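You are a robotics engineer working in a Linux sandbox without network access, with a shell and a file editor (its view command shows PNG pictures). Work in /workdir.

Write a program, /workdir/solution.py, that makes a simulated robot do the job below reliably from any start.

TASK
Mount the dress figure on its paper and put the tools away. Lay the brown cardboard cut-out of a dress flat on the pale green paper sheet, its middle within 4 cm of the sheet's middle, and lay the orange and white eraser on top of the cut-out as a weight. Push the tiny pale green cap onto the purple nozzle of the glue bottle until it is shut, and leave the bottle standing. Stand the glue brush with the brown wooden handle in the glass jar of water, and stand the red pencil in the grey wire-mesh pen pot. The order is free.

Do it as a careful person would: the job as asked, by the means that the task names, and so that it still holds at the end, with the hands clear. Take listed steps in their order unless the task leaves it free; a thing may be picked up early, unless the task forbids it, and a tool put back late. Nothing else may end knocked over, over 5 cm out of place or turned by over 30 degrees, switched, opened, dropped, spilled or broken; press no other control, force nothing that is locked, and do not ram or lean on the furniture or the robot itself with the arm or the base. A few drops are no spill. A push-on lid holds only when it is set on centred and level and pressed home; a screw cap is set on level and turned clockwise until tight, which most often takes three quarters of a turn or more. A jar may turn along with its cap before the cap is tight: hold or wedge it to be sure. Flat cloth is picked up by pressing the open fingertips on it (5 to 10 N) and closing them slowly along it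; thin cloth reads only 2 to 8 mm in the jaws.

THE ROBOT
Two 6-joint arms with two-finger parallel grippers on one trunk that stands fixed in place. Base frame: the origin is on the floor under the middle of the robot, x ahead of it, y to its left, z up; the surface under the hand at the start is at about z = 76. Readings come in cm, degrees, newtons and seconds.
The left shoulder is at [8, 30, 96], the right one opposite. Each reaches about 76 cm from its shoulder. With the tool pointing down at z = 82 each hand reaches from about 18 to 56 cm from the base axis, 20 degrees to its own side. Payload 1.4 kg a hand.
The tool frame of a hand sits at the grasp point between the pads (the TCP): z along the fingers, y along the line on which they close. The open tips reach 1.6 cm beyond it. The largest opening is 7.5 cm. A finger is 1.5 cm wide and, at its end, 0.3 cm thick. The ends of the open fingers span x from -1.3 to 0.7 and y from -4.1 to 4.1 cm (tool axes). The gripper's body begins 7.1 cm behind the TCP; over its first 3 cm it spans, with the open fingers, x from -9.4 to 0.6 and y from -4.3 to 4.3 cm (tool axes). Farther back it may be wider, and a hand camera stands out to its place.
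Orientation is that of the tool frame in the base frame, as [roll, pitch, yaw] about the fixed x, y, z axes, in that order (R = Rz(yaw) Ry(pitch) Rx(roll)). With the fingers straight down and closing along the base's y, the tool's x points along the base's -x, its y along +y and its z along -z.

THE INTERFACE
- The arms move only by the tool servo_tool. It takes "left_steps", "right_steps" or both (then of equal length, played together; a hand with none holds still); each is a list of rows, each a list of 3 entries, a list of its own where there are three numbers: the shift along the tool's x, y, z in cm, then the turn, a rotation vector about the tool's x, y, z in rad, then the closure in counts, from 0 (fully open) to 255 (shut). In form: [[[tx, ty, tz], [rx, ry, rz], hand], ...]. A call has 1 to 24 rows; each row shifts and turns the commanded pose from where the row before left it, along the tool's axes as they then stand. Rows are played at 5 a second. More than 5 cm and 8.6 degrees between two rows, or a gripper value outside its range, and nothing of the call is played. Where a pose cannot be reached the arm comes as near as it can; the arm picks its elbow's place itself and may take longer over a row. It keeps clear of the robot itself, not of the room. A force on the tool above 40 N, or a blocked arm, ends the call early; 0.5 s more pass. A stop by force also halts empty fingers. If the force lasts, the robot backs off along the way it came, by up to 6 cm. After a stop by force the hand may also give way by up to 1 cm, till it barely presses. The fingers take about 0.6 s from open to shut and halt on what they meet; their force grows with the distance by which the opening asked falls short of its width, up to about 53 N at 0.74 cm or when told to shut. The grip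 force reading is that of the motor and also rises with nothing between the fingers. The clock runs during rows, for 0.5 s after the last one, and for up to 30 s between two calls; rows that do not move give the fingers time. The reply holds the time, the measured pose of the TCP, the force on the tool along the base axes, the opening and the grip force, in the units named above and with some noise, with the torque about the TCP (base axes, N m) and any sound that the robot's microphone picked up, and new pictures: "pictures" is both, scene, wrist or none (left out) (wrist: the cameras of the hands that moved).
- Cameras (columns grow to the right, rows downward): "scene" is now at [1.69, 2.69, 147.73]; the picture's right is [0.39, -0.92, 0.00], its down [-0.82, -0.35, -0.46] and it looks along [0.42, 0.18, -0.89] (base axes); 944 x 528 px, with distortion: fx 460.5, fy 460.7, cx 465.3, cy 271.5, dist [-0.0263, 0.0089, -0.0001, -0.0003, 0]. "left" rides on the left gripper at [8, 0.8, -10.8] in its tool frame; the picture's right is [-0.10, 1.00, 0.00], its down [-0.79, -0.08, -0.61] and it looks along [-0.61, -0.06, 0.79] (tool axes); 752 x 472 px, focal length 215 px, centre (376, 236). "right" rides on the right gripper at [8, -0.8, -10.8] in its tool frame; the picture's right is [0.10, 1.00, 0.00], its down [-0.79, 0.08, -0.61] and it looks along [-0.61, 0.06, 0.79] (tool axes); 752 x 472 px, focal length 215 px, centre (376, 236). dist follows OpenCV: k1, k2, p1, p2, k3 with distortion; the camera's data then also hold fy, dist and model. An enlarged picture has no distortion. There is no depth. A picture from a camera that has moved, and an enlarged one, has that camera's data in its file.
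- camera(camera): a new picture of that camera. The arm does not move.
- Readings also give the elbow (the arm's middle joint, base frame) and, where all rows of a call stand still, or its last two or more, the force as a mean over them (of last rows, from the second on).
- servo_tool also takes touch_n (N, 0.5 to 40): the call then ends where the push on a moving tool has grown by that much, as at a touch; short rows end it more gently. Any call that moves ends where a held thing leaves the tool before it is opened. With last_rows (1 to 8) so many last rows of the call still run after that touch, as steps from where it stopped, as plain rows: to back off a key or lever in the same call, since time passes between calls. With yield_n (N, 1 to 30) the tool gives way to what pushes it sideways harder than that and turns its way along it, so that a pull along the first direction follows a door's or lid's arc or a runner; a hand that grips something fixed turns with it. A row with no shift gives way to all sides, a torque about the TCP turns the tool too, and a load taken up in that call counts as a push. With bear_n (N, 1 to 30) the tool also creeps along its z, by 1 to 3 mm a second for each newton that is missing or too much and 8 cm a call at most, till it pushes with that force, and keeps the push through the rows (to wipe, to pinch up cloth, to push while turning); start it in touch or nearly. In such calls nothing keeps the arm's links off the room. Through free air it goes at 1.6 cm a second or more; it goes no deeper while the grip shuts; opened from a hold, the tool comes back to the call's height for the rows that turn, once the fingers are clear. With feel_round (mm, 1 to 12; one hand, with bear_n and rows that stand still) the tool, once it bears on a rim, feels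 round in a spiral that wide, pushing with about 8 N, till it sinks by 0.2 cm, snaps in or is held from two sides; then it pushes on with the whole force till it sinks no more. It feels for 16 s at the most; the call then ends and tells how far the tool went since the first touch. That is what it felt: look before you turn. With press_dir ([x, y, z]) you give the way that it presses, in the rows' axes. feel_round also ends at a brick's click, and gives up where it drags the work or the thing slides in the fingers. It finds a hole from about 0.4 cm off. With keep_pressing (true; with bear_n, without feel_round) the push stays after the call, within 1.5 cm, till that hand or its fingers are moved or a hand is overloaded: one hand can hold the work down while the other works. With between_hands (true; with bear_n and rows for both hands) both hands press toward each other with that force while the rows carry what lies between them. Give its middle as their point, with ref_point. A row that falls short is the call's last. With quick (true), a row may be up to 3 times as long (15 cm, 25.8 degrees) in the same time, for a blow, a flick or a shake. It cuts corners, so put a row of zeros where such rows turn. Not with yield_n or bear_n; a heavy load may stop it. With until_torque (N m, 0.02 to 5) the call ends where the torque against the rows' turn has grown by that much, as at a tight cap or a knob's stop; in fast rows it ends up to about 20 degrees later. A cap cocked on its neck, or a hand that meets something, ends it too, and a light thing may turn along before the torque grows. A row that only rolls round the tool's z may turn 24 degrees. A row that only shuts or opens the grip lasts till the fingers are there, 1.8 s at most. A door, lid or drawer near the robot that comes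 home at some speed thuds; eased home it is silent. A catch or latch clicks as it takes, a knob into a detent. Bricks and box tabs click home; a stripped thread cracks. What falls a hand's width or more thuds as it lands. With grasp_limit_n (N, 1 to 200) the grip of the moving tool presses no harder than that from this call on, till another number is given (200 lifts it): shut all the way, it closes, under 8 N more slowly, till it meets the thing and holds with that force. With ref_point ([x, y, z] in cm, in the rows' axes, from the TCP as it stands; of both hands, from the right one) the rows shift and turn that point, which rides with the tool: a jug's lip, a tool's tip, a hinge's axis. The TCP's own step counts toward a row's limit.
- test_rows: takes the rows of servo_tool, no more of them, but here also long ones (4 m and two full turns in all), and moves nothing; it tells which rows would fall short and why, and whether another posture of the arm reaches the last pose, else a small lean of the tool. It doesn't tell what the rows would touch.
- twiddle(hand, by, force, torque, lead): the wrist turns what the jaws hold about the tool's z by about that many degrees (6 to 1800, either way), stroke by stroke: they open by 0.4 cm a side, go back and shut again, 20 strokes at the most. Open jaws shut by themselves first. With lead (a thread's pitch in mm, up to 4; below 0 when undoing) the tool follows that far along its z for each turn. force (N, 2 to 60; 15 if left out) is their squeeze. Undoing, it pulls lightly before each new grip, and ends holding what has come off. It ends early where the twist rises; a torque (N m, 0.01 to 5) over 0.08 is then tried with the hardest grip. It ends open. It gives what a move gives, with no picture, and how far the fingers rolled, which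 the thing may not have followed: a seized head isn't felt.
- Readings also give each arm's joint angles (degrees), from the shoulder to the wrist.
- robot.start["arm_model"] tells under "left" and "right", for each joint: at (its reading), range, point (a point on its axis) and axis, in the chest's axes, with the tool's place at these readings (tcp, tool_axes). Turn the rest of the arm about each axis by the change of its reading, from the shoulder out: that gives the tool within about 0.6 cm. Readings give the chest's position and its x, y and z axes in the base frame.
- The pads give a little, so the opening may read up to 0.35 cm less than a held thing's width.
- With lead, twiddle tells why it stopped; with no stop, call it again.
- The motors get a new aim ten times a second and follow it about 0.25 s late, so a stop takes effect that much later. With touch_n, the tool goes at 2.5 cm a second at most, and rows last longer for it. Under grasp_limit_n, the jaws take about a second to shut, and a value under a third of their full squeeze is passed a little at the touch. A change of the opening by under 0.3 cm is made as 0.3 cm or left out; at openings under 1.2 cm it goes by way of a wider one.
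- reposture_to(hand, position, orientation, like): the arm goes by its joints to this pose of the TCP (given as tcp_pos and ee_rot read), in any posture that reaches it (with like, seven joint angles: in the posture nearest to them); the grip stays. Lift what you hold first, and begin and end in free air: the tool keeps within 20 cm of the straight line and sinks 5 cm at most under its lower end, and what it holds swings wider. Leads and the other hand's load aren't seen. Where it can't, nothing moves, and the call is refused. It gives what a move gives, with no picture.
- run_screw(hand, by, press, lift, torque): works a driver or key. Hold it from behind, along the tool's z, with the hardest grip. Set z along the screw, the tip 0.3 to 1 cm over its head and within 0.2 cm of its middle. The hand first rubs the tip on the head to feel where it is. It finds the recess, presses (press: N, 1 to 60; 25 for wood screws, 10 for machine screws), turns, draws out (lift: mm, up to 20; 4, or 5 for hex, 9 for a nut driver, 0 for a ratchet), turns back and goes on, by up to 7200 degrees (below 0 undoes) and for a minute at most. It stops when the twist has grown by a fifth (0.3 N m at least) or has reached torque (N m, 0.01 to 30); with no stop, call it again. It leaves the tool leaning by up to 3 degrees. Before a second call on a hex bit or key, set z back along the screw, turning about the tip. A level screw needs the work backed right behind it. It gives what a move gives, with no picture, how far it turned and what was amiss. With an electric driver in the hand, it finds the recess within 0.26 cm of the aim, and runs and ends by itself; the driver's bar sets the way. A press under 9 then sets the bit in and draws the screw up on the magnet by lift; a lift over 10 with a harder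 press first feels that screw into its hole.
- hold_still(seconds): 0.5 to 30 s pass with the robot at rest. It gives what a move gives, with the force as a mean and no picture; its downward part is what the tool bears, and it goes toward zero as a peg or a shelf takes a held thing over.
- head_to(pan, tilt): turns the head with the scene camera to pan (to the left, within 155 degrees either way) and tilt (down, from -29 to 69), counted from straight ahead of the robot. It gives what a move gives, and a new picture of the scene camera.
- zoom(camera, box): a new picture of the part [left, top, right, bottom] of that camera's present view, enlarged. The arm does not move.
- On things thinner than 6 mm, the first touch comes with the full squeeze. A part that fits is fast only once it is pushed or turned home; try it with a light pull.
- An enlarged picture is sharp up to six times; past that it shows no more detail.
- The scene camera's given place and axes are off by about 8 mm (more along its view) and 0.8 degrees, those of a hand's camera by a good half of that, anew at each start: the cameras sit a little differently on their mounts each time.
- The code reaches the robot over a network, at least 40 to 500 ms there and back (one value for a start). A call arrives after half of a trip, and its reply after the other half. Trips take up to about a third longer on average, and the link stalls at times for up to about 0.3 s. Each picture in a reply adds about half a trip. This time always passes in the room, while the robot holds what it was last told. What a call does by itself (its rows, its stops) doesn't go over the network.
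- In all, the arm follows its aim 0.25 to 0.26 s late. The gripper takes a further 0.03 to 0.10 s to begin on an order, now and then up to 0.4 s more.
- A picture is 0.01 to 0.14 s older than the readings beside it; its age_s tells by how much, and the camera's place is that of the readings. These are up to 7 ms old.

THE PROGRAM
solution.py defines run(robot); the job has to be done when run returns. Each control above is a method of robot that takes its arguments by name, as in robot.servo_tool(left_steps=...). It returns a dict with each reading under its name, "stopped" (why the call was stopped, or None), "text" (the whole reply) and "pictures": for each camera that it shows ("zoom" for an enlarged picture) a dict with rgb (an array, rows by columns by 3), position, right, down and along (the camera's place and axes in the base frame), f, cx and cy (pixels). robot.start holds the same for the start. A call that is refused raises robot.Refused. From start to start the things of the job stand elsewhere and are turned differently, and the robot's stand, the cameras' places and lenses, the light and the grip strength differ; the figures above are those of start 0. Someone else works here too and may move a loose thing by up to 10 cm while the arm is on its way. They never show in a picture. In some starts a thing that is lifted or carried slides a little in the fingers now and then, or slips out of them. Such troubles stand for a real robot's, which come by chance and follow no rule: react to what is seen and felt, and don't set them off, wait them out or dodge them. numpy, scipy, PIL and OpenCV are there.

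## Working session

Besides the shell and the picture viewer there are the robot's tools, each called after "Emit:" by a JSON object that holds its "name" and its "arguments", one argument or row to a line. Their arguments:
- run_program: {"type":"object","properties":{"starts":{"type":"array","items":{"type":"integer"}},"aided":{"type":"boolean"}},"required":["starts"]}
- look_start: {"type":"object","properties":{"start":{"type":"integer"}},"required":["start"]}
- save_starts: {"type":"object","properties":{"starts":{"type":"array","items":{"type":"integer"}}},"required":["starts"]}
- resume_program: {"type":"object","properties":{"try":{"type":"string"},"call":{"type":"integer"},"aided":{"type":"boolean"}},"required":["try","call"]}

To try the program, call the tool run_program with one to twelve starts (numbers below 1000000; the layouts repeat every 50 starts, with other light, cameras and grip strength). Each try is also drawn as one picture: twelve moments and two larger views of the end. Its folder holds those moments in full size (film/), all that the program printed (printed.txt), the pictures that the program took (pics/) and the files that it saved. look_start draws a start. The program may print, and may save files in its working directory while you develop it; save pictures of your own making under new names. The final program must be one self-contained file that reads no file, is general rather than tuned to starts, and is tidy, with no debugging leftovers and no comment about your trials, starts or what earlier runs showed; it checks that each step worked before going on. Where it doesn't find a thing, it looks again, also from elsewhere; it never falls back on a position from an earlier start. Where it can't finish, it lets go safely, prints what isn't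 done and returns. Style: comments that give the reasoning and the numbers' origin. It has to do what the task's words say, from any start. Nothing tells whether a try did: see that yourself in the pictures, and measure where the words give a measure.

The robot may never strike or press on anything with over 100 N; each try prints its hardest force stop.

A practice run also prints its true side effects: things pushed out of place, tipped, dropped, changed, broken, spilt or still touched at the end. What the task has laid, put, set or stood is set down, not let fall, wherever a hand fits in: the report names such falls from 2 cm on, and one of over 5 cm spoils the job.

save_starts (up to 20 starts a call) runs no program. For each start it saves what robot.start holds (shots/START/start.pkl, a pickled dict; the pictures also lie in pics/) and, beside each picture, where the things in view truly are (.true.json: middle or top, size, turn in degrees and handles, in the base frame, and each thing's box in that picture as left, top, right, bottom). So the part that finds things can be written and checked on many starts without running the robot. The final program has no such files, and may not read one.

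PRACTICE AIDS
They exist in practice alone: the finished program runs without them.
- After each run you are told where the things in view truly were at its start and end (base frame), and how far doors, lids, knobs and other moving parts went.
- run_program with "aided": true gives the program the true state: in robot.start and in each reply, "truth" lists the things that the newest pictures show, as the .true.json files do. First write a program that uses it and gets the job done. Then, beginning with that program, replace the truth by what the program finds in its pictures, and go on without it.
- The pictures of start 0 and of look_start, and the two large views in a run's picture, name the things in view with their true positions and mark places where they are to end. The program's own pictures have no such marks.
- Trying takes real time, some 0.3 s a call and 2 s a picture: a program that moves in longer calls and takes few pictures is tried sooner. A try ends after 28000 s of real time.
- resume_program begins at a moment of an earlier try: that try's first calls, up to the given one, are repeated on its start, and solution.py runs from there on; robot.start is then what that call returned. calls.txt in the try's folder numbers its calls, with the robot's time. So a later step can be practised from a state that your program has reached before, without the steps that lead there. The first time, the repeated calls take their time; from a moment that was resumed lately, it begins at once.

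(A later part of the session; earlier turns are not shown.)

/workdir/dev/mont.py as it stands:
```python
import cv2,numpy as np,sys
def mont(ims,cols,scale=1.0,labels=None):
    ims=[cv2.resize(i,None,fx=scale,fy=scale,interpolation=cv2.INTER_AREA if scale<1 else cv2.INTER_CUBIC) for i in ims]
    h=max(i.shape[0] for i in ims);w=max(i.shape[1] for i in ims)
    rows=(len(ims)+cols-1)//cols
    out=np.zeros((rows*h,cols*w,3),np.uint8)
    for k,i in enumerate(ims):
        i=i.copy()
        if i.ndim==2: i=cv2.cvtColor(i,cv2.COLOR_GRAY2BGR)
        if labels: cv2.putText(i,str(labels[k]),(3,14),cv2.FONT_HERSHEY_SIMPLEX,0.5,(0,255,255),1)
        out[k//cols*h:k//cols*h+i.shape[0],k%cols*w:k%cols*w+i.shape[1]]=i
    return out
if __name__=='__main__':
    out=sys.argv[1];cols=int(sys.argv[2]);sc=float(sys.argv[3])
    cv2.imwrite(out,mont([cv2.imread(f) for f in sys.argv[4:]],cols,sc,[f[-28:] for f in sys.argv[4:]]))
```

```bash
cd /workdir; python3 dev/mont.py /tmp/m.png 2 1 shots/{27,29,19,37}/pics/000_scene.png; python3 -c "
import pickle
for s in (27,29,19): print(pickle.load(open(f'shots/{s}/start.pkl','rb'))['text'].replace('\n',' ; '))
"
```

```text
clock: 0.0 ; left_tcp_pos: [39.6, 30.15, 88.63] ; left_ee_rot: [179.7, -0.2, 179.8] ; left_wrist_force: [-0.2, 0.3, -0.1] ; left_ft_torque: [0.03, 0.02, 0.02] ; left_width: 7.5 ; left_gripper_force: 0.0 ; left_joint angles: [-0.1, 26.7, 0.0, 93.0, 60.5, 90.3, -0.2] ; left_elbow: [19.89, 30.01, 119.62] ; right_tcp_pos: [39.73, -30.23, 88.47] ; right_ee_rot: [-179.7, 0.2, -179.9] ; right_wrist_force: [-0.2, -0.3, 1.4] ; right_ft_torque: [0.0, 0.02, 0.04] ; right_width: 7.5 ; right_gripper_force: 0.2 ; right_joint angles: [-0.2, 26.7, 0.0, 93.4, 59.8, 90.3, -0.3] ; right_elbow: [19.91, -29.99, 119.58] ; chest position: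 [0.01, -0.01, 95.99] ; chest axes: [[1.0, 0.0, 0.0], [0.0, 1.0, 0.0], [0.0, 0.0, 1.0]] ; head pan, tilt: [-48.8, 59.3]
clock: 0.0 ; left_tcp_pos: [39.91, 29.84, 88.64] ; left_ee_rot: [-179.6, 0.5, 179.6] ; left_wrist_force: [-0.5, 0.3, -0.7] ; left_ft_torque: [0.03, 0.01, -0.02] ; left_width: 7.5 ; left_gripper_force: 0.1 ; left_joint angles: [0.1, 26.6, 0.0, 93.0, 59.8, 89.6, -0.3] ; left_elbow: [19.8, 29.99, 119.6] ; right_tcp_pos: [39.87, -30.01, 88.53] ; right_ee_rot: [179.5, 0.5, -179.9] ; right_wrist_force: [0.3, 0.3, 0.3] ; right_ft_torque: [0.05, 0.0, 0.0] ; right_width: 7.5 ; right_gripper_force: 0.0 ; right_joint angles: [-0.2, 26.6, 0.0, 93.3, 59.7, 89.5, -0.3] ; right_elbow: [19.78, -29.99, 119.59] ; chest position: [-0.0, -0.0, 96.0] ; chest axes: [[1.0, 0.0, 0.0], [0.0, 1.0, 0.0], [0.0, 0.0, 1.0]] ; head pan, tilt: [-39.6, 62.3]
clock: 0.0 ; left_tcp_pos: [39.54, 30.11, 88.8] ; left_ee_rot: [-179.4, -0.3, -179.9] ; left_wrist_force: [-0.7, 0.6, -0.5] ; left_ft_torque: [-0.01, 0.01, -0.03] ; left_width: 7.51 ; left_gripper_force: 0.1 ; left_joint angles: [-0.4, 26.5, 0.0, 92.9, 60.9, 89.4, -0.3] ; left_elbow: [19.8, 30.1, 119.6] ; right_tcp_pos: [39.82, -29.93, 88.46] ; right_ee_rot: [-179.7, 0.2, -179.4] ; right_wrist_force: [-0.3, 0.0, -0.2] ; right_ft_torque: [-0.03, -0.03, 0.01] ; right_width: 7.51 ; right_gripper_force: 0.1 ; right_joint angles: [0.3, 26.8, 0.0, 93.2, 59.8, 90.3, -0.3] ; right_elbow: [19.89, -29.9, 119.6] ; chest position: [0.0, -0.01, 96.0] ; chest axes: [[1.0, 0.0, 0.0], [0.0, 1.0, 0.0], [0.0, 0.0, 1.0]] ; head pan, tilt: [-9.7, 57.1]
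```

View /tmp/m.png

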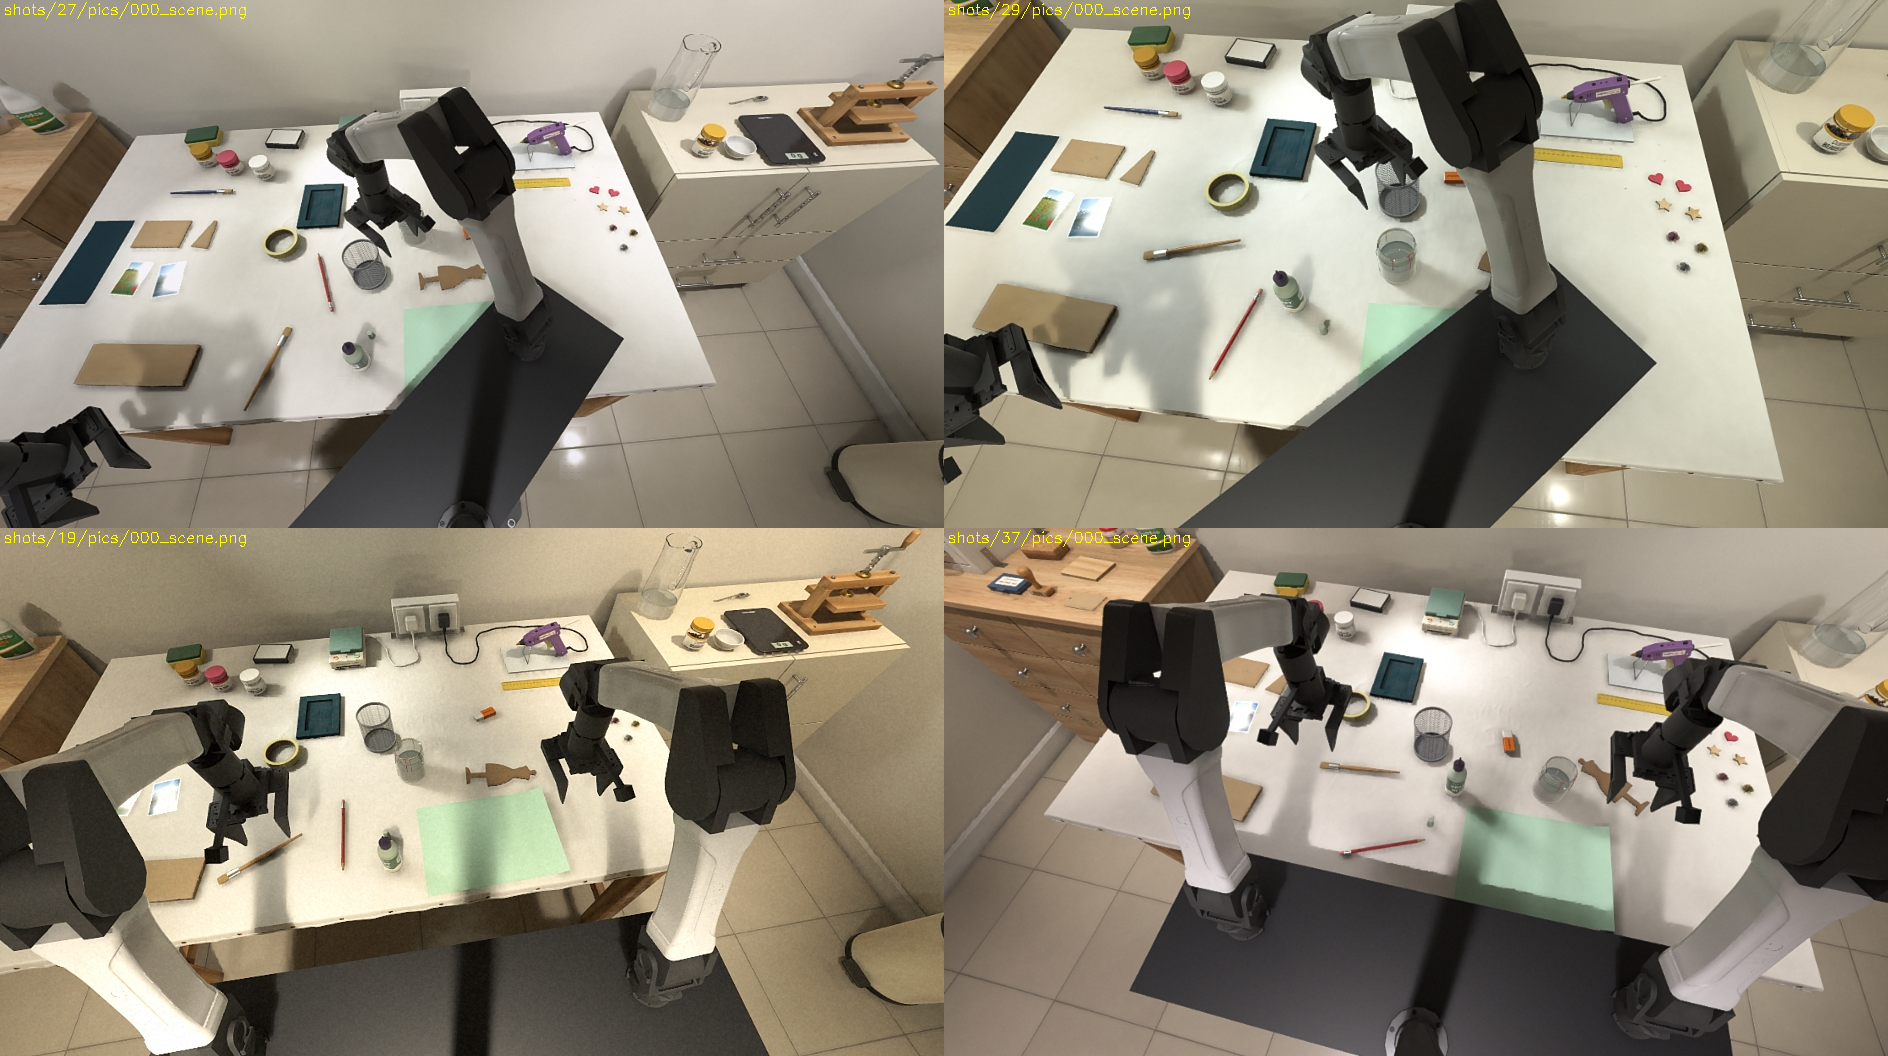

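```bash
cd /workdir; cat > dev/kin0.py <<'E'
import numpy as np, cv2, pickle, os, time
from scipy.spatial.transform import Rotation as Rot
def rotm(v): return Rot.from_rotvec(v).as_matrix()
def rotv(R): return Rot.from_matrix(R).as_rotvec()
def eul(e): return Rot.from_euler('xyz',e,degrees=True).as_matrix()
def down(yaw=0,tilt=0):
    return eul([0,0,yaw])@eul([0,-tilt,0])@np.diag([-1.,1,-1])
class Arm:
    def __init__(s,robot,side,log):
        s.r=robot;s.side=side;s.log=log;s.last=robot.start
        s.cp,s.cR=s.pose();s.g=0
    def pose(s):
        return np.array(s.last[s.side+'_tcp_pos']),eul(s.last[s.side+'_ee_rot'])
    def go(s,p,R,g=None,step=3.,astep=6.,still=2,**kw):
        if g is not None: s.g=g
        p=np.array(p,float)
        rv=rotv(s.cR.T@R);n=max(1,int(np.ceil(max(np.linalg.norm(p-s.cp)/step,np.degrees(np.linalg.norm(rv))/astep))))
        rows=[];p0=s.cp.copy();R0=s.cR.copy()
        for i in range(n):
            Ri=R0@rotm(rv*i/n)
            rows.append([(Ri.T@(p-p0)/n).tolist(),(rv/n).tolist(),s.g])
        rows+=[[[0,0,0],[0,0,0],s.g]]*still
        while rows:
            k=kw if len(rows)<=24 else {}
            s.last=s.r.servo_tool(**{s.side+'_steps':rows[:24]},**k);rows=rows[24:]
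        s.cp=p;s.cR=R
        mp,mR=s.pose()
        print(s.side,'t',s.last['clock'],'cmd',p.round(2),'err',(mp-p).round(2),np.degrees(rotv(mR@R.T)).round(1),'F',s.last[s.side+'_wrist_force'],'q',s.last[s.side+'_joint angles'],s.last['stopped'])
        s.log.append(dict(s.last,cmd=(s.side,p,R)))
        return s.last
E
cat > dev/e1.py <<'E'
def run(robot):
    print(os.getcwd(),os.listdir('.'),os.path.exists('/workdir/dev'),os.cpu_count())
    log=[];L=Arm(robot,'left',log);R=Arm(robot,'right',log)
    print(robot.start.keys())
    r=L.go([20,58,100],down(60));print(r['text'])
    R.go([20,-58,100],down(-60))
    r=robot.head_to(pan=0,tilt=58);log.append(r);print(r['text'])
    pic=r['pictures']['scene']
    for t in r['truth']['things'] if isinstance(r['truth'],dict) else r['truth']:
        if t['name'] in ('glue bottle','glue bottle cap','brush water jar','pen pot','eraser','cardboard dress cut-out','glue brush','pencil'):
            b=t['box'];c=[(b[0]+b[2])/2,(b[1]+b[3])/2];h=max(b[2]-b[0],b[3]-b[1],40)*0.6
            z=robot.zoom(camera='scene',box=[int(c[0]-h),int(c[1]-h),int(c[0]+h),int(c[1]+h)]);log.append(z)
            print(t['name'],{k:(v if k!='rgb' else v.shape) for k,v in z['pictures']['zoom'].items()})
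    print(z['text'])
    pickle.dump(log,open('log.pkl','wb'))
E
cat dev/kin0.py dev/e1.py > solution.py
```

```text
(no output)
```

Emit:
{"name": "run_program", "arguments": {
  "starts": [0],
  "aided": true
}}

```text
start 0: the program crashed; ended at 9 s after 3 calls; force stops 0; side effects: none; picture: runs/004_start0/film.png
truly, at the start (base frame, cm): cardboard dress cut-out middle [57.0, -18.0, 76.2], turned -42.0 degrees; green paper sheet middle [34.0, -7.0, 76.2], its own corners [[23.1, 7.6, 76.1], [23.9, -22.0, 77.0], [44.9, -21.3, 77.4], [44.1, 8.1, 76.1]], 100% lying open; eraser middle [65.8, 2.2, 76.6], turned 81.0 degrees; glue bottle middle [48.0, 12.3, 82.4], turned 113.0 degrees; glue brush middle [31.8, 39.0, 76.6], turned -95.0 degrees; brush water jar middle [58.0, -1.2, 80.4], turned -158.0 degrees; pencil middle [46.6, 33.0, 76.4], turned 107.0 degrees; pen pot middle [68.1, 15.4, 80.9], turned 11.0 degrees; glue bottle cap middle [38.0, 15.0, 77.1], turned -90.0 degrees; rolled paper rose middle [57.0, -48.5, 76.6], turned -90.0 degrees; masking tape roll middle [65.0, 40.0, 76.9], turned -90.0 degrees; rolled paper rose middle [61.5, -52.5, 76.6], turned -90.0 degrees; cardboard base middle [34.9, 64.8, 76.5], turned 0.0 degrees; wooden star middle [71.0, -47.2, 76.2], turned -80.0 degrees; wooden star middle [69.6, -52.6, 76.2], turned -50.0 degrees; photo frame middle [77.6, 31.6, 76.5], turned -90.0 degrees
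truly, at the end (base frame, cm): cardboard dress cut-out middle [57.0, -18.0, 76.2], turned -42.0 degrees; green paper sheet middle [34.0, -7.0, 76.2], its own corners [[23.1, 7.6, 76.1], [23.9, -22.0, 77.0], [44.9, -21.3, 77.4], [44.1, 8.1, 76.1]], 100% lying open; eraser middle [65.8, 2.2, 76.6], turned 81.0 degrees; glue bottle middle [48.0, 12.3, 82.4], turned 113.0 degrees; glue brush middle [31.8, 39.0, 76.6], turned -95.0 degrees; brush water jar middle [58.0, -1.2, 80.4], turned -158.0 degrees; pencil middle [46.6, 33.0, 76.4], turned 107.0 degrees; pen pot middle [68.1, 15.4, 80.9], turned 11.0 degrees; cardboard base middle [34.9, 64.8, 76.5], turned 0.0 degrees; rolled paper rose middle [57.0, -48.5, 76.6], turned -90.0 degrees; lake photo middle [56.5, 66.5, 76.1], its own corners [[51.3, 69.1, 76.0], [52.1, 62.7, 76.0], [61.7, 63.9, 76.0], [60.9, 70.3, 76.0]], 100% lying open
nt angles', 'left_elbow', 'right_tcp_pos', 'right_ee_rot', 'right_wrist_force', 'right_ft_torque', 'right_width', 'right_gripper_force', 'right_joint angles', 'right_elbow', 'chest position', 'chest axes', 'head pan, tilt', 'truth', 'pictures', 'arm_model'])
left t 3.6 cmd [ 20.  58. 100.] err [ 0.05 -0.2  -0.01] [0.3 0.1 0.2] F [-1.9, -4.1, -2.3] q [-62.7, 18.6, 0.0, 78.3, 82.9, 90.2, -2.6] None
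clock: 3.6
left_tcp_pos: [20.05, 57.8, 99.99]
left_ee_rot: [179.8, 0.2, -119.8]
left_wrist_force: [-1.9, -4.1, -2.3]
left_mean force: [-2.61, -5.41, -3.17]
left_ft_torque: [0.03, 0.03, 0.05]
left_width: 7.51
left_gripper_force: 0.1
left_joint angles: [-62.7, 18.6, 0.0, 78.3, 82.9, 90.2, -2.6]
left_elbow: [10.8, 39.3, 121.0]
right_tcp_pos: [39.89, -30.17, 88.46]
right_ee_rot: [-179.6, 0.5, -179.9]
right_wrist_force: [0.4, 0.5, -0.3]
right_mean force: [-0.25, -0.07, -0.06]
right_ft_torque: [-0.02, -0.02, -0.04]
right_width: 7.51
right_gripper_force: 0.0
right_joint angles: [-0.1, 26.7, 0.0, 93.3, 59.5, 90.4, -0.2]
right_elbow: [19.8, -30.0, 119.59]
left joints allow a turn about the tool's z of: [120.0, -120.0]
chest position: [0.02, -0.01, 96.01]
chest axes: [[1.0, 0.0, 0.0], [0.0, 1.0, 0.0], [0.0, 0.0, 1.0]]
head pan, tilt: [23.1, 62.6]
right t 7.2 cmd [ 20. -58. 100.] err [-0.14  0.11  0.  ] [-0.2 -0.  -0. ] F [-1.5, 4.3, -2.3] q [-63.1, 18.6, 0.0, 78.3, 82.9, 90.1, -3.1] None
clock: 8.5
left_tcp_pos: [20.07, 57.82, 99.99]
left_ee_rot: [179.8, 0.2, -119.8]
left_wrist_force: [-2.2, -4.4, -2.2]
left_ft_torque: [0.02, 0.0, 0.08]
left_width: 7.51
left_gripper_force: 0.0
left_joint angles: [-62.7, 18.6, 0.0, 78.2, 82.9, 90.2, -2.6]
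left_elbow: [10.8, 39.3, 121.0]
right_tcp_pos: [19.86, -57.89, 100.0]
right_ee_rot: [-179.9, 0.2, 120.0]
right_wrist_force: [-2.4, 3.0, -2.7]
right_ft_torque: [-0.03, 0.0, -0.02]
right_width: 7.51
right_gripper_force: 0.1
right_joint angles: [-63.1, 18.6, 0.0, 78.3, 82.9, 90.1, -3.1]
right_elbow: [10.7, -39.31, 121.02]
chest position: [0.02, -0.01, 96.01]
chest axes: [[1.0, 0.0, 0.0], [0.0, 1.0, 0.0], [0.0, 0.0, 1.0]]
head pan, tilt: [0.0, 57.9]
Traceback (most recent call last):
  File "solution.py", line 41, in run
    b=t['box'];c=[(b[0]+b[2])/2,(b[1]+b[3])/2];h=max(b[2]-b[0],b[3]-b[1],40)*0.6
      ~^^^^^^^
KeyError: 'box'
```

```bash
cd /workdir; head -3 runs/004_start0/printed.txt | cut -c1-300; ls runs/004_start0 runs/004_start0/*/; cat runs/004_start0/calls.txt | cut -c1-200
cat >> dev/kin0.py <<'E'
def proj(pic,P):
    P=np.atleast_2d(P)-pic['position'];x=P@pic['right'];y=P@pic['down'];z=P@pic['along']
    x=x/z;y=y/z
    if 'dist' in pic:
        k=pic['dist'];r=x*x+y*y;s=1+k[0]*r+k[1]*r*r
        x,y=x*s+2*k[2]*x*y+k[3]*(r+2*x*x),y*s+k[2]*(r+2*y*y)+2*k[3]*x*y
    return np.c_[pic['cx']+pic['f']*x,pic['cy']+pic.get('fy',pic['f'])*y]
def things(r):
    t=r['truth']
    return {x['name']:x for x in (t['things'] if isinstance(t,dict) else t)}
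E
cat > dev/e1.py <<'E'
def run(robot):
    log=[];L=Arm(robot,'left',log);R=Arm(robot,'right',log)
    T=things(robot.start)
    r=L.go([20,58,100],down(60))
    R.go([20,-58,100],down(-60))
    r=robot.head_to(pan=0,tilt=58);log.append(r)
    pic=r['pictures']['scene']
    for n in ('glue bottle','glue bottle cap','brush water jar','pen pot','eraser','cardboard dress cut-out','glue brush','pencil'):
        c=proj(pic,T[n]['centre'])[0];h=max(T[n]['size'])*3.6+12
        z=robot.zoom(camera='scene',box=[int(c[0]-h),int(c[1]-h),int(c[0]+h),int(c[1]+h)]);log.append(z)
        print(n,h,{k:(v if k!='rgb' else v.shape) for k,v in z['pictures']['zoom'].items() if k in('rgb','f','cx','cy','along')},z['clock'] if 'clock' in z else None)
    print(z['text'],z.keys())
    pickle.dump(log,open('log.pkl','wb'))
E
cat dev/kin0.py dev/e1.py > solution.py
```

```text
/workdir/runs/004_start0 ['.link', 'solution.py', 'printed.txt', 'pics'] True 2
dict_keys(['stopped', 'text', 'clock', 'left_tcp_pos', 'left_ee_rot', 'left_wrist_force', 'left_ft_torque', 'left_width', 'left_gripper_force', 'left_joint angles', 'left_elbow', 'right_tcp_pos', 'right_ee_rot', 'right_wrist_force', 'right_ft_torque', 'right_width', 'right_gripper_force', 'right_joi
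left t 3.6 cmd [ 20.  58. 100.] err [ 0.05 -0.2  -0.01] [0.3 0.1 0.2] F [-1.9, -4.1, -2.3] q [-62.7, 18.6, 0.0, 78.3, 82.9, 90.2, -2.6] None
runs/004_start0:
calls.txt
film
film.png
pics
printed.txt
solution.py

runs/004_start0/film/:
00_0s.png
01_0s.png
02_7s.png
03_7s.png
04_7s.png
05_7s.png
06_8s.png
07_8s.png
08_8s.png
09_8s.png
10_9s.png
11_9s.png

runs/004_start0/pics/:
000_left.json
000_left.png
000_right.json
000_right.png
000_scene.json
000_scene.png
004_scene.json
004_scene.png
1 3.6 s servo_tool
2 7.2 s servo_tool
3 8.5 s head_to
```

Emit:
{"name": "run_program", "arguments": {
  "starts": [0],
  "aided": true
}}

```text
start 0: the program ran to its end; ended at 9 s after 11 calls; force stops 0; side effects: none; picture: runs/005_start0/film.png
truly, at the start (base frame, cm): cardboard dress cut-out middle [57.0, -18.0, 76.2], turned -42.0 degrees; green paper sheet middle [34.0, -7.0, 76.2], its own corners [[23.1, 7.6, 76.1], [23.9, -22.0, 77.0], [44.9, -21.3, 77.4], [44.1, 8.1, 76.1]], 100% lying open; eraser middle [65.8, 2.2, 76.6], turned 81.0 degrees; glue bottle middle [48.0, 12.3, 82.4], turned 113.0 degrees; glue brush middle [31.8, 39.0, 76.6], turned -95.0 degrees; brush water jar middle [58.0, -1.2, 80.4], turned -158.0 degrees; pencil middle [46.6, 33.0, 76.4], turned 107.0 degrees; pen pot middle [68.1, 15.4, 80.9], turned 11.0 degrees; glue bottle cap middle [38.0, 15.0, 77.1], turned -90.0 degrees; rolled paper rose middle [57.0, -48.5, 76.6], turned -90.0 degrees; masking tape roll middle [65.0, 40.0, 76.9], turned -90.0 degrees; rolled paper rose middle [61.5, -52.5, 76.6], turned -90.0 degrees; cardboard base middle [34.9, 64.8, 76.5], turned 0.0 degrees; wooden star middle [71.0, -47.2, 76.2], turned -80.0 degrees; wooden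 star middle [69.6, -52.6, 76.2], turned -50.0 degrees; photo frame middle [77.6, 31.6, 76.5], turned -90.0 degrees
truly, at the end (base frame, cm): cardboard dress cut-out middle [57.0, -18.0, 76.2], turned -42.0 degrees; green paper sheet middle [34.0, -7.0, 76.2], its own corners [[23.1, 7.6, 76.1], [23.9, -22.0, 77.0], [44.9, -21.3, 77.4], [44.1, 8.1, 76.1]], 100% lying open; eraser middle [65.8, 2.2, 76.6], turned 81.0 degrees; glue bottle middle [48.0, 12.3, 82.4], turned 113.0 degrees; glue brush middle [31.8, 39.0, 76.6], turned -95.0 degrees; brush water jar middle [58.0, -1.2, 80.4], turned -158.0 degrees; pencil middle [46.6, 33.0, 76.4], turned 107.0 degrees; pen pot middle [68.1, 15.4, 80.9], turned 11.0 degrees; cardboard base middle [34.9, 64.8, 76.5], turned 0.0 degrees; rolled paper rose middle [57.0, -48.5, 76.6], turned -90.0 degrees; lake photo middle [56.5, 66.5, 76.1], its own corners [[51.3, 69.1, 76.0], [52.1, 62.7, 76.0], [61.7, 63.9, 76.0], [60.9, 70.3, 76.0]], 100% lying open
left t 3.6 cmd [ 20.  58. 100.] err [ 0.05 -0.2  -0.01] [0.3 0.1 0.2] F [-1.9, -4.1, -2.3] q [-62.7, 18.6, 0.0, 78.3, 82.9, 90.2, -2.6] None
right t 7.2 cmd [ 20. -58. 100.] err [-0.14  0.11  0.  ] [-0.2 -0.  -0. ] F [-1.5, 4.3, -2.3] q [-63.1, 18.6, 0.0, 78.3, 82.9, 90.1, -3.1] None
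glue bottle 58.080000000000005 {'along': array([ 5.310e-01, -2.000e-04, -8.474e-01]), 'f': 2072.6, 'cx': 793.5, 'cy': 349.4, 'rgb': (523, 944, 3)} None
glue bottle cap 20.28 {'along': array([ 5.310e-01, -2.000e-04, -8.474e-01]), 'f': 5858.9, 'cx': 1590.2, 'cy': -324.7, 'rgb': (523, 944, 3)} None
brush water jar 43.68000000000001 {'along': array([ 5.310e-01, -2.000e-04, -8.474e-01]), 'f': 2764.2, 'cx': 437.5, 'cy': 603.9, 'rgb': (523, 944, 3)} None
pen pot 47.28 {'along': array([ 5.310e-01, -2.000e-04, -8.474e-01]), 'f': 2521.4, 'cx': 899.3, 'cy': 799.5, 'rgb': (523, 944, 3)} None
eraser 34.32 {'along': array([ 5.310e-01, -2.000e-04, -8.474e-01]), 'f': 3486.6, 'cx': 557.6, 'cy': 829.6, 'rgb': (523, 944, 3)} None
cardboard dress cut-out 73.92 {'along': array([ 5.310e-01, -2.000e-04, -8.474e-01]), 'f': 1621.0, 'cx': 147.6, 'cy': 401.2, 'rgb': (523, 944, 3)} None
glue brush 78.24 {'along': array([ 5.310e-01, -2.000e-04, -8.474e-01]), 'f': 1515.5, 'cx': 1251.6, 'cy': -8.5, 'rgb': (523, 944, 3)} None
pencil 73.92 {'along': array([ 5.310e-01, -2.000e-04, -8.474e-01]), 'f': 1615.4, 'cx': 1108.1, 'cy': 242.0, 'rgb': (523, 944, 3)} None
3.51 times; it has an f, cx and cy of its own dict_keys(['stopped', 'text', '3.51 times; it has an f, cx and cy of its own', 'truth', 'pictures'])
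```

```bash
cd /workdir; ls runs/005_start0/pics/*.png; python3 - <<'E'
import sys;sys.path.insert(0,'dev')
from mont import *
import glob
fs=sorted(glob.glob('runs/005_start0/pics/*zoom*.png'))
ims=[cv2.imread(f)[:,210:734] for f in fs]
cv2.imwrite('/tmp/m.png',mont(ims,4,0.9))
E
```

```text
runs/005_start0/pics/000_left.png
runs/005_start0/pics/000_right.png
runs/005_start0/pics/000_scene.png
runs/005_start0/pics/004_scene.png
runs/005_start0/pics/005_zoom.png
runs/005_start0/pics/006_zoom.png
runs/005_start0/pics/007_zoom.png
runs/005_start0/pics/008_zoom.png
runs/005_start0/pics/009_zoom.png
runs/005_start0/pics/010_zoom.png
runs/005_start0/pics/011_zoom.png
runs/005_start0/pics/012_zoom.png
```

View /tmp/m.png

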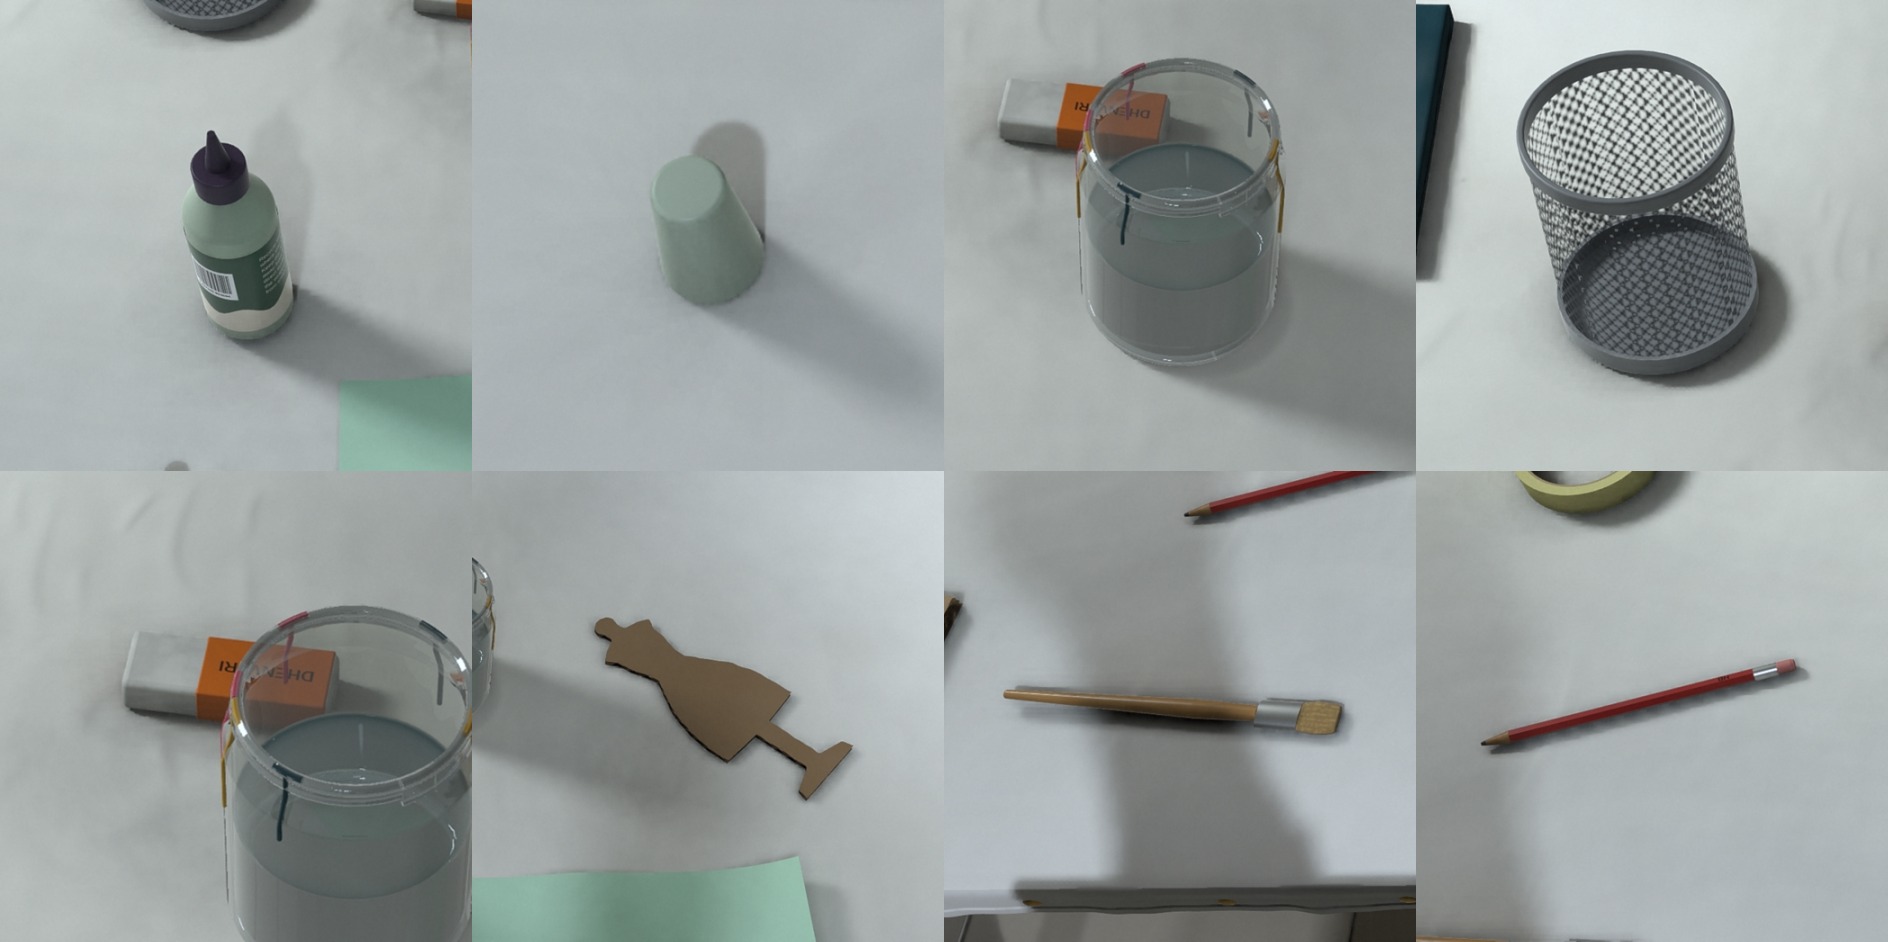

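```bash
cd /workdir; cat > dev/e2.py <<'E'
def run(robot):
    log=[];L=Arm(robot,'left',log);R=Arm(robot,'right',log)
    import builtins; pr=builtins.print; builtins.print=lambda *a,**k:None
    L.go([20,58,100],down(60))
    R.go([20,-58,100],down(-60))
    r=robot.head_to(pan=0,tilt=58);log.append(r)
    pic=r['pictures']['scene']
    for u in (0,236,472):
        for v in (40,200):
            log.append(robot.zoom(camera='scene',box=[u,v,u+472,v+264]))
    rng=np.random.default_rng(1)
    for A,sg in ((L,1),(R,-1)):
        A.go([40,sg*30,98],down(0),pictures='wrist')
        for k in range(18):
            az=rng.uniform(-60,15);rad=rng.uniform(28,48)
            tilt=rng.choice([0,0,rng.uniform(0,25)]) if rad<42 else rng.uniform(10,35)
            p=[6+rad*np.cos(np.radians(az)),sg*(30+rad*np.sin(np.radians(az))),rng.uniform(93,99)]
            Rm=down(sg*az,tilt)@eul([0,0,rng.uniform(-80,80)])
            A.go(p,Rm,pictures='wrist')
        A.go([40,sg*30,98],down(0),pictures='wrist')
        for g in (100,180,255,0):
            A.go([40,sg*30,98],down(0),g=g,still=6,pictures='wrist')
        A.go([20,sg*58,100],down(sg*60))
    pickle.dump([robot.start]+log,open('log.pkl','wb'))
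E
cat dev/kin0.py dev/e2.py > solution.py
```

```text
(no output)
```

Emit:
{"name": "run_program", "arguments": {
  "starts": [0,1,5],
  "aided": true
}}

```text
start 0: the program ran to its end; ended at 164 s after 60 calls; force stops 0; side effects: none; picture: runs/006_start0/film.png
truly, at the start (base frame, cm): cardboard dress cut-out middle [57.0, -18.0, 76.2], turned -42.0 degrees; green paper sheet middle [34.0, -7.0, 76.2], its own corners [[23.1, 7.6, 76.1], [23.9, -22.0, 77.0], [44.9, -21.3, 77.4], [44.1, 8.1, 76.1]], 100% lying open; eraser middle [65.8, 2.2, 76.6], turned 81.0 degrees; glue bottle middle [48.0, 12.3, 82.4], turned 113.0 degrees; glue brush middle [31.8, 39.0, 76.6], turned -95.0 degrees; brush water jar middle [58.0, -1.2, 80.4], turned -158.0 degrees; pencil middle [46.6, 33.0, 76.4], turned 107.0 degrees; pen pot middle [68.1, 15.4, 80.9], turned 11.0 degrees; glue bottle cap middle [38.0, 15.0, 77.1], turned -90.0 degrees; rolled paper rose middle [57.0, -48.5, 76.6], turned -90.0 degrees; masking tape roll middle [65.0, 40.0, 76.9], turned -90.0 degrees; rolled paper rose middle [61.5, -52.5, 76.6], turned -90.0 degrees; cardboard base middle [34.9, 64.8, 76.5], turned 0.0 degrees; wooden star middle [71.0, -47.2, 76.2], turned -80.0 degrees; wooden star middle [69.6, -52.6, 76.2], turned -50.0 degrees; photo frame middle [77.6, 31.6, 76.5], turned -90.0 degrees
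truly, at the end (base frame, cm): cardboard dress cut-out middle [57.0, -18.0, 76.2], turned -42.0 degrees; green paper sheet middle [34.0, -7.0, 76.2], its own corners [[23.1, 7.6, 76.1], [23.9, -22.0, 77.0], [44.9, -21.3, 77.4], [44.1, 8.1, 76.1]], 100% lying open; eraser middle [65.8, 2.2, 76.6], turned 81.0 degrees; glue bottle middle [48.0, 12.3, 82.4], turned 113.0 degrees; glue brush middle [31.8, 39.0, 76.6], turned -95.0 degrees; brush water jar middle [58.0, -1.2, 80.4], turned -158.0 degrees; pencil middle [46.6, 33.0, 76.4], turned 107.0 degrees; pen pot middle [68.1, 15.4, 80.9], turned 11.0 degrees; cardboard base middle [34.9, 64.8, 76.5], turned 0.0 degrees; rolled paper rose middle [57.0, -48.5, 76.6], turned -90.0 degrees; lake photo middle [56.5, 66.5, 76.1], its own corners [[51.3, 69.1, 76.0], [52.1, 62.7, 76.0], [61.7, 63.9, 76.0], [60.9, 70.3, 76.0]], 100% lying open

start 1: the program ran to its end; ended at 165 s after 60 calls; force stops 0; side effects: none; picture: runs/006_start1/film.png
truly, at the start (base frame, cm): cardboard dress cut-out middle [45.0, -15.0, 76.2], turned 0.0 degrees; green paper sheet middle [29.0, -12.0, 76.2], its own corners [[18.1, 2.6, 76.1], [18.9, -27.0, 77.0], [39.9, -26.3, 77.4], [39.1, 3.1, 76.1]], 100% lying open; eraser middle [46.7, -1.3, 76.6], turned -86.0 degrees; glue bottle middle [38.4, 6.5, 82.4], turned 68.0 degrees; glue brush middle [37.9, 39.9, 76.6], turned 162.0 degrees; brush water jar middle [55.1, -0.4, 80.4], turned 126.0 degrees; pencil middle [29.0, 30.3, 76.4], turned 18.0 degrees; pen pot middle [52.6, 16.6, 80.9], turned -63.0 degrees; masking tape roll middle [60.0, 35.0, 76.9], turned -90.0 degrees; glue bottle cap middle [33.0, 10.0, 77.1], turned -90.0 degrees; rolled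 paper rose middle [52.0, -53.5, 76.6], turned -90.0 degrees; rolled paper rose middle [58.5, -52.5, 76.6], turned -90.0 degrees; cardboard base middle [29.9, 59.8, 76.5], turned 0.0 degrees; rolled paper rose middle [56.5, -57.5, 76.6], turned -90.0 degrees; photo frame middle [72.6, 26.6, 76.5], turned -90.0 degrees; lake photo middle [51.5, 61.5, 76.1], its own corners [[46.3, 64.1, 76.0], [47.1, 57.7, 76.0], [56.7, 58.9, 76.0], [55.9, 65.3, 76.0]], 100% lying open
truly, at the end (base frame, cm): cardboard dress cut-out middle [45.0, -15.0, 76.2], turned 0.0 degrees; green paper sheet middle [29.0, -12.0, 76.2], its own corners [[18.1, 2.6, 76.1], [18.9, -27.0, 77.0], [39.9, -26.3, 77.4], [39.1, 3.1, 76.1]], 100% lying open; eraser middle [46.7, -1.3, 76.6], turned -86.0 degrees; glue bottle middle [38.4, 6.5, 82.4], turned 68.0 degrees; glue brush middle [37.9, 39.9, 76.6], turned 162.0 degrees; brush water jar middle [55.1, -0.4, 80.4], turned 126.0 degrees; pencil middle [29.0, 30.3, 76.4], turned 18.0 degrees; pen pot middle [52.6, 16.6, 80.9], turned -63.0 degrees; cardboard base middle [29.9, 59.8, 76.5], turned 0.0 degrees; lake photo middle [51.5, 61.5, 76.1], its own corners [[46.3, 64.1, 76.0], [47.1, 57.7, 76.0], [56.7, 58.9, 76.0], [55.9, 65.3, 76.0]], 100% lying open; rolled paper rose middle [52.0, -53.5, 76.6], turned -90.0 degrees; poppies photo middle [52.5, 71.0, 76.2], its own corners [[48.2, 74.9, 76.0], [47.2, 68.6, 76.0], [56.8, 67.1, 76.0], [57.8, 73.4, 76.0]], 100% lying open; rolled paper rose middle [56.5, -57.5, 76.6], turned -90.0 degrees

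start 5: the program ran to its end; ended at 172 s after 60 calls; force stops 0; side effects: none; picture: runs/006_start5/film.png
truly, at the start (base frame, cm): cardboard dress cut-out middle [58.2, -20.2, 76.2], turned 36.0 degrees; green paper sheet middle [29.0, -12.0, 76.2], its own corners [[18.1, 2.6, 76.1], [18.9, -27.0, 77.0], [39.9, -26.3, 77.4], [39.1, 3.1, 76.1]], 100% lying open; eraser middle [57.5, -6.3, 76.6], turned -9.0 degrees; glue bottle middle [43.4, 3.9, 82.4], turned 162.0 degrees; glue brush middle [31.2, 37.5, 76.6], turned -131.0 degrees; brush water jar middle [45.0, 12.0, 80.4], turned -162.0 degrees; pencil middle [31.8, 19.3, 76.4], turned -9.0 degrees; pen pot middle [65.8, 8.9, 80.9], turned 68.0 degrees; masking tape roll middle [60.0, 35.0, 76.9], turned -90.0 degrees; glue bottle cap middle [33.0, 10.0, 77.1], turned -90.0 degrees; rolled paper rose middle [52.0, -53.5, 76.6], turned -90.0 degrees; rolled paper rose middle [58.5, -52.5, 76.6], turned -90.0 degrees; cardboard base middle [29.9, 59.8, 76.5], turned 0.0 degrees; rolled paper rose middle [56.5, -57.5, 76.6], turned -90.0 degrees; photo frame middle [72.6, 26.6, 76.5], turned -90.0 degrees; lake photo middle [51.5, 61.5, 76.1], its own corners [[46.3, 64.1, 76.0], [47.1, 57.7, 76.0], [56.7, 58.9, 76.0], [55.9, 65.3, 76.0]], 100% lying open
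truly, at the end (base frame, cm): cardboard dress cut-out middle [58.2, -20.2, 76.2], turned 36.0 degrees; green paper sheet middle [29.0, -12.0, 76.2], its own corners [[18.1, 2.6, 76.1], [18.9, -27.0, 77.0], [39.9, -26.3, 77.4], [39.1, 3.1, 76.1]], 100% lying open; eraser middle [57.5, -6.3, 76.6], turned -9.0 degrees; glue bottle middle [43.4, 3.9, 82.4], turned 162.0 degrees; glue brush middle [31.2, 37.5, 76.6], turned -131.0 degrees; brush water jar middle [45.0, 12.0, 80.4], turned -162.0 degrees; pencil middle [31.8, 19.3, 76.4], turned -9.0 degrees; pen pot middle [65.8, 8.9, 80.9], turned 68.0 degrees; cardboard base middle [29.9, 59.8, 76.5], turned 0.0 degrees; lake photo middle [51.5, 61.5, 76.1], its own corners [[46.3, 64.1, 76.0], [47.1, 57.7, 76.0], [56.7, 58.9, 76.0], [55.9, 65.3, 76.0]], 100% lying open; rolled paper rose middle [52.0, -53.5, 76.6], turned -90.0 degrees; poppies photo middle [52.5, 71.0, 76.2], its own corners [[48.2, 74.9, 76.0], [47.2, 68.6, 76.0], [56.8, 67.1, 76.0], [57.8, 73.4, 76.0]], 100% lying open; rolled paper rose middle [56.5, -57.5, 76.6], turned -90.0 degrees
```

```bash
cd /workdir; ls runs; df -h /workdir /tmp
```

```text
004_start0
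005_start0
006_start0
006_start1
006_start5
Filesystem      Size  Used Avail Use% Mounted on
/dev/vda        252G  2.0G   80G   3% /
/dev/vda        252G  2.0G   80G   3% /
```

```bash
cd /workdir; fs=($(ls runs/006_start1/pics/*left.png)); python3 dev/mont.py /tmp/m.png 3 0.85 ${fs[2]} ${fs[3]} ${fs[5]} ${fs[8]} ${fs[20]} ${fs[23]}
```

```text
(no output)
```

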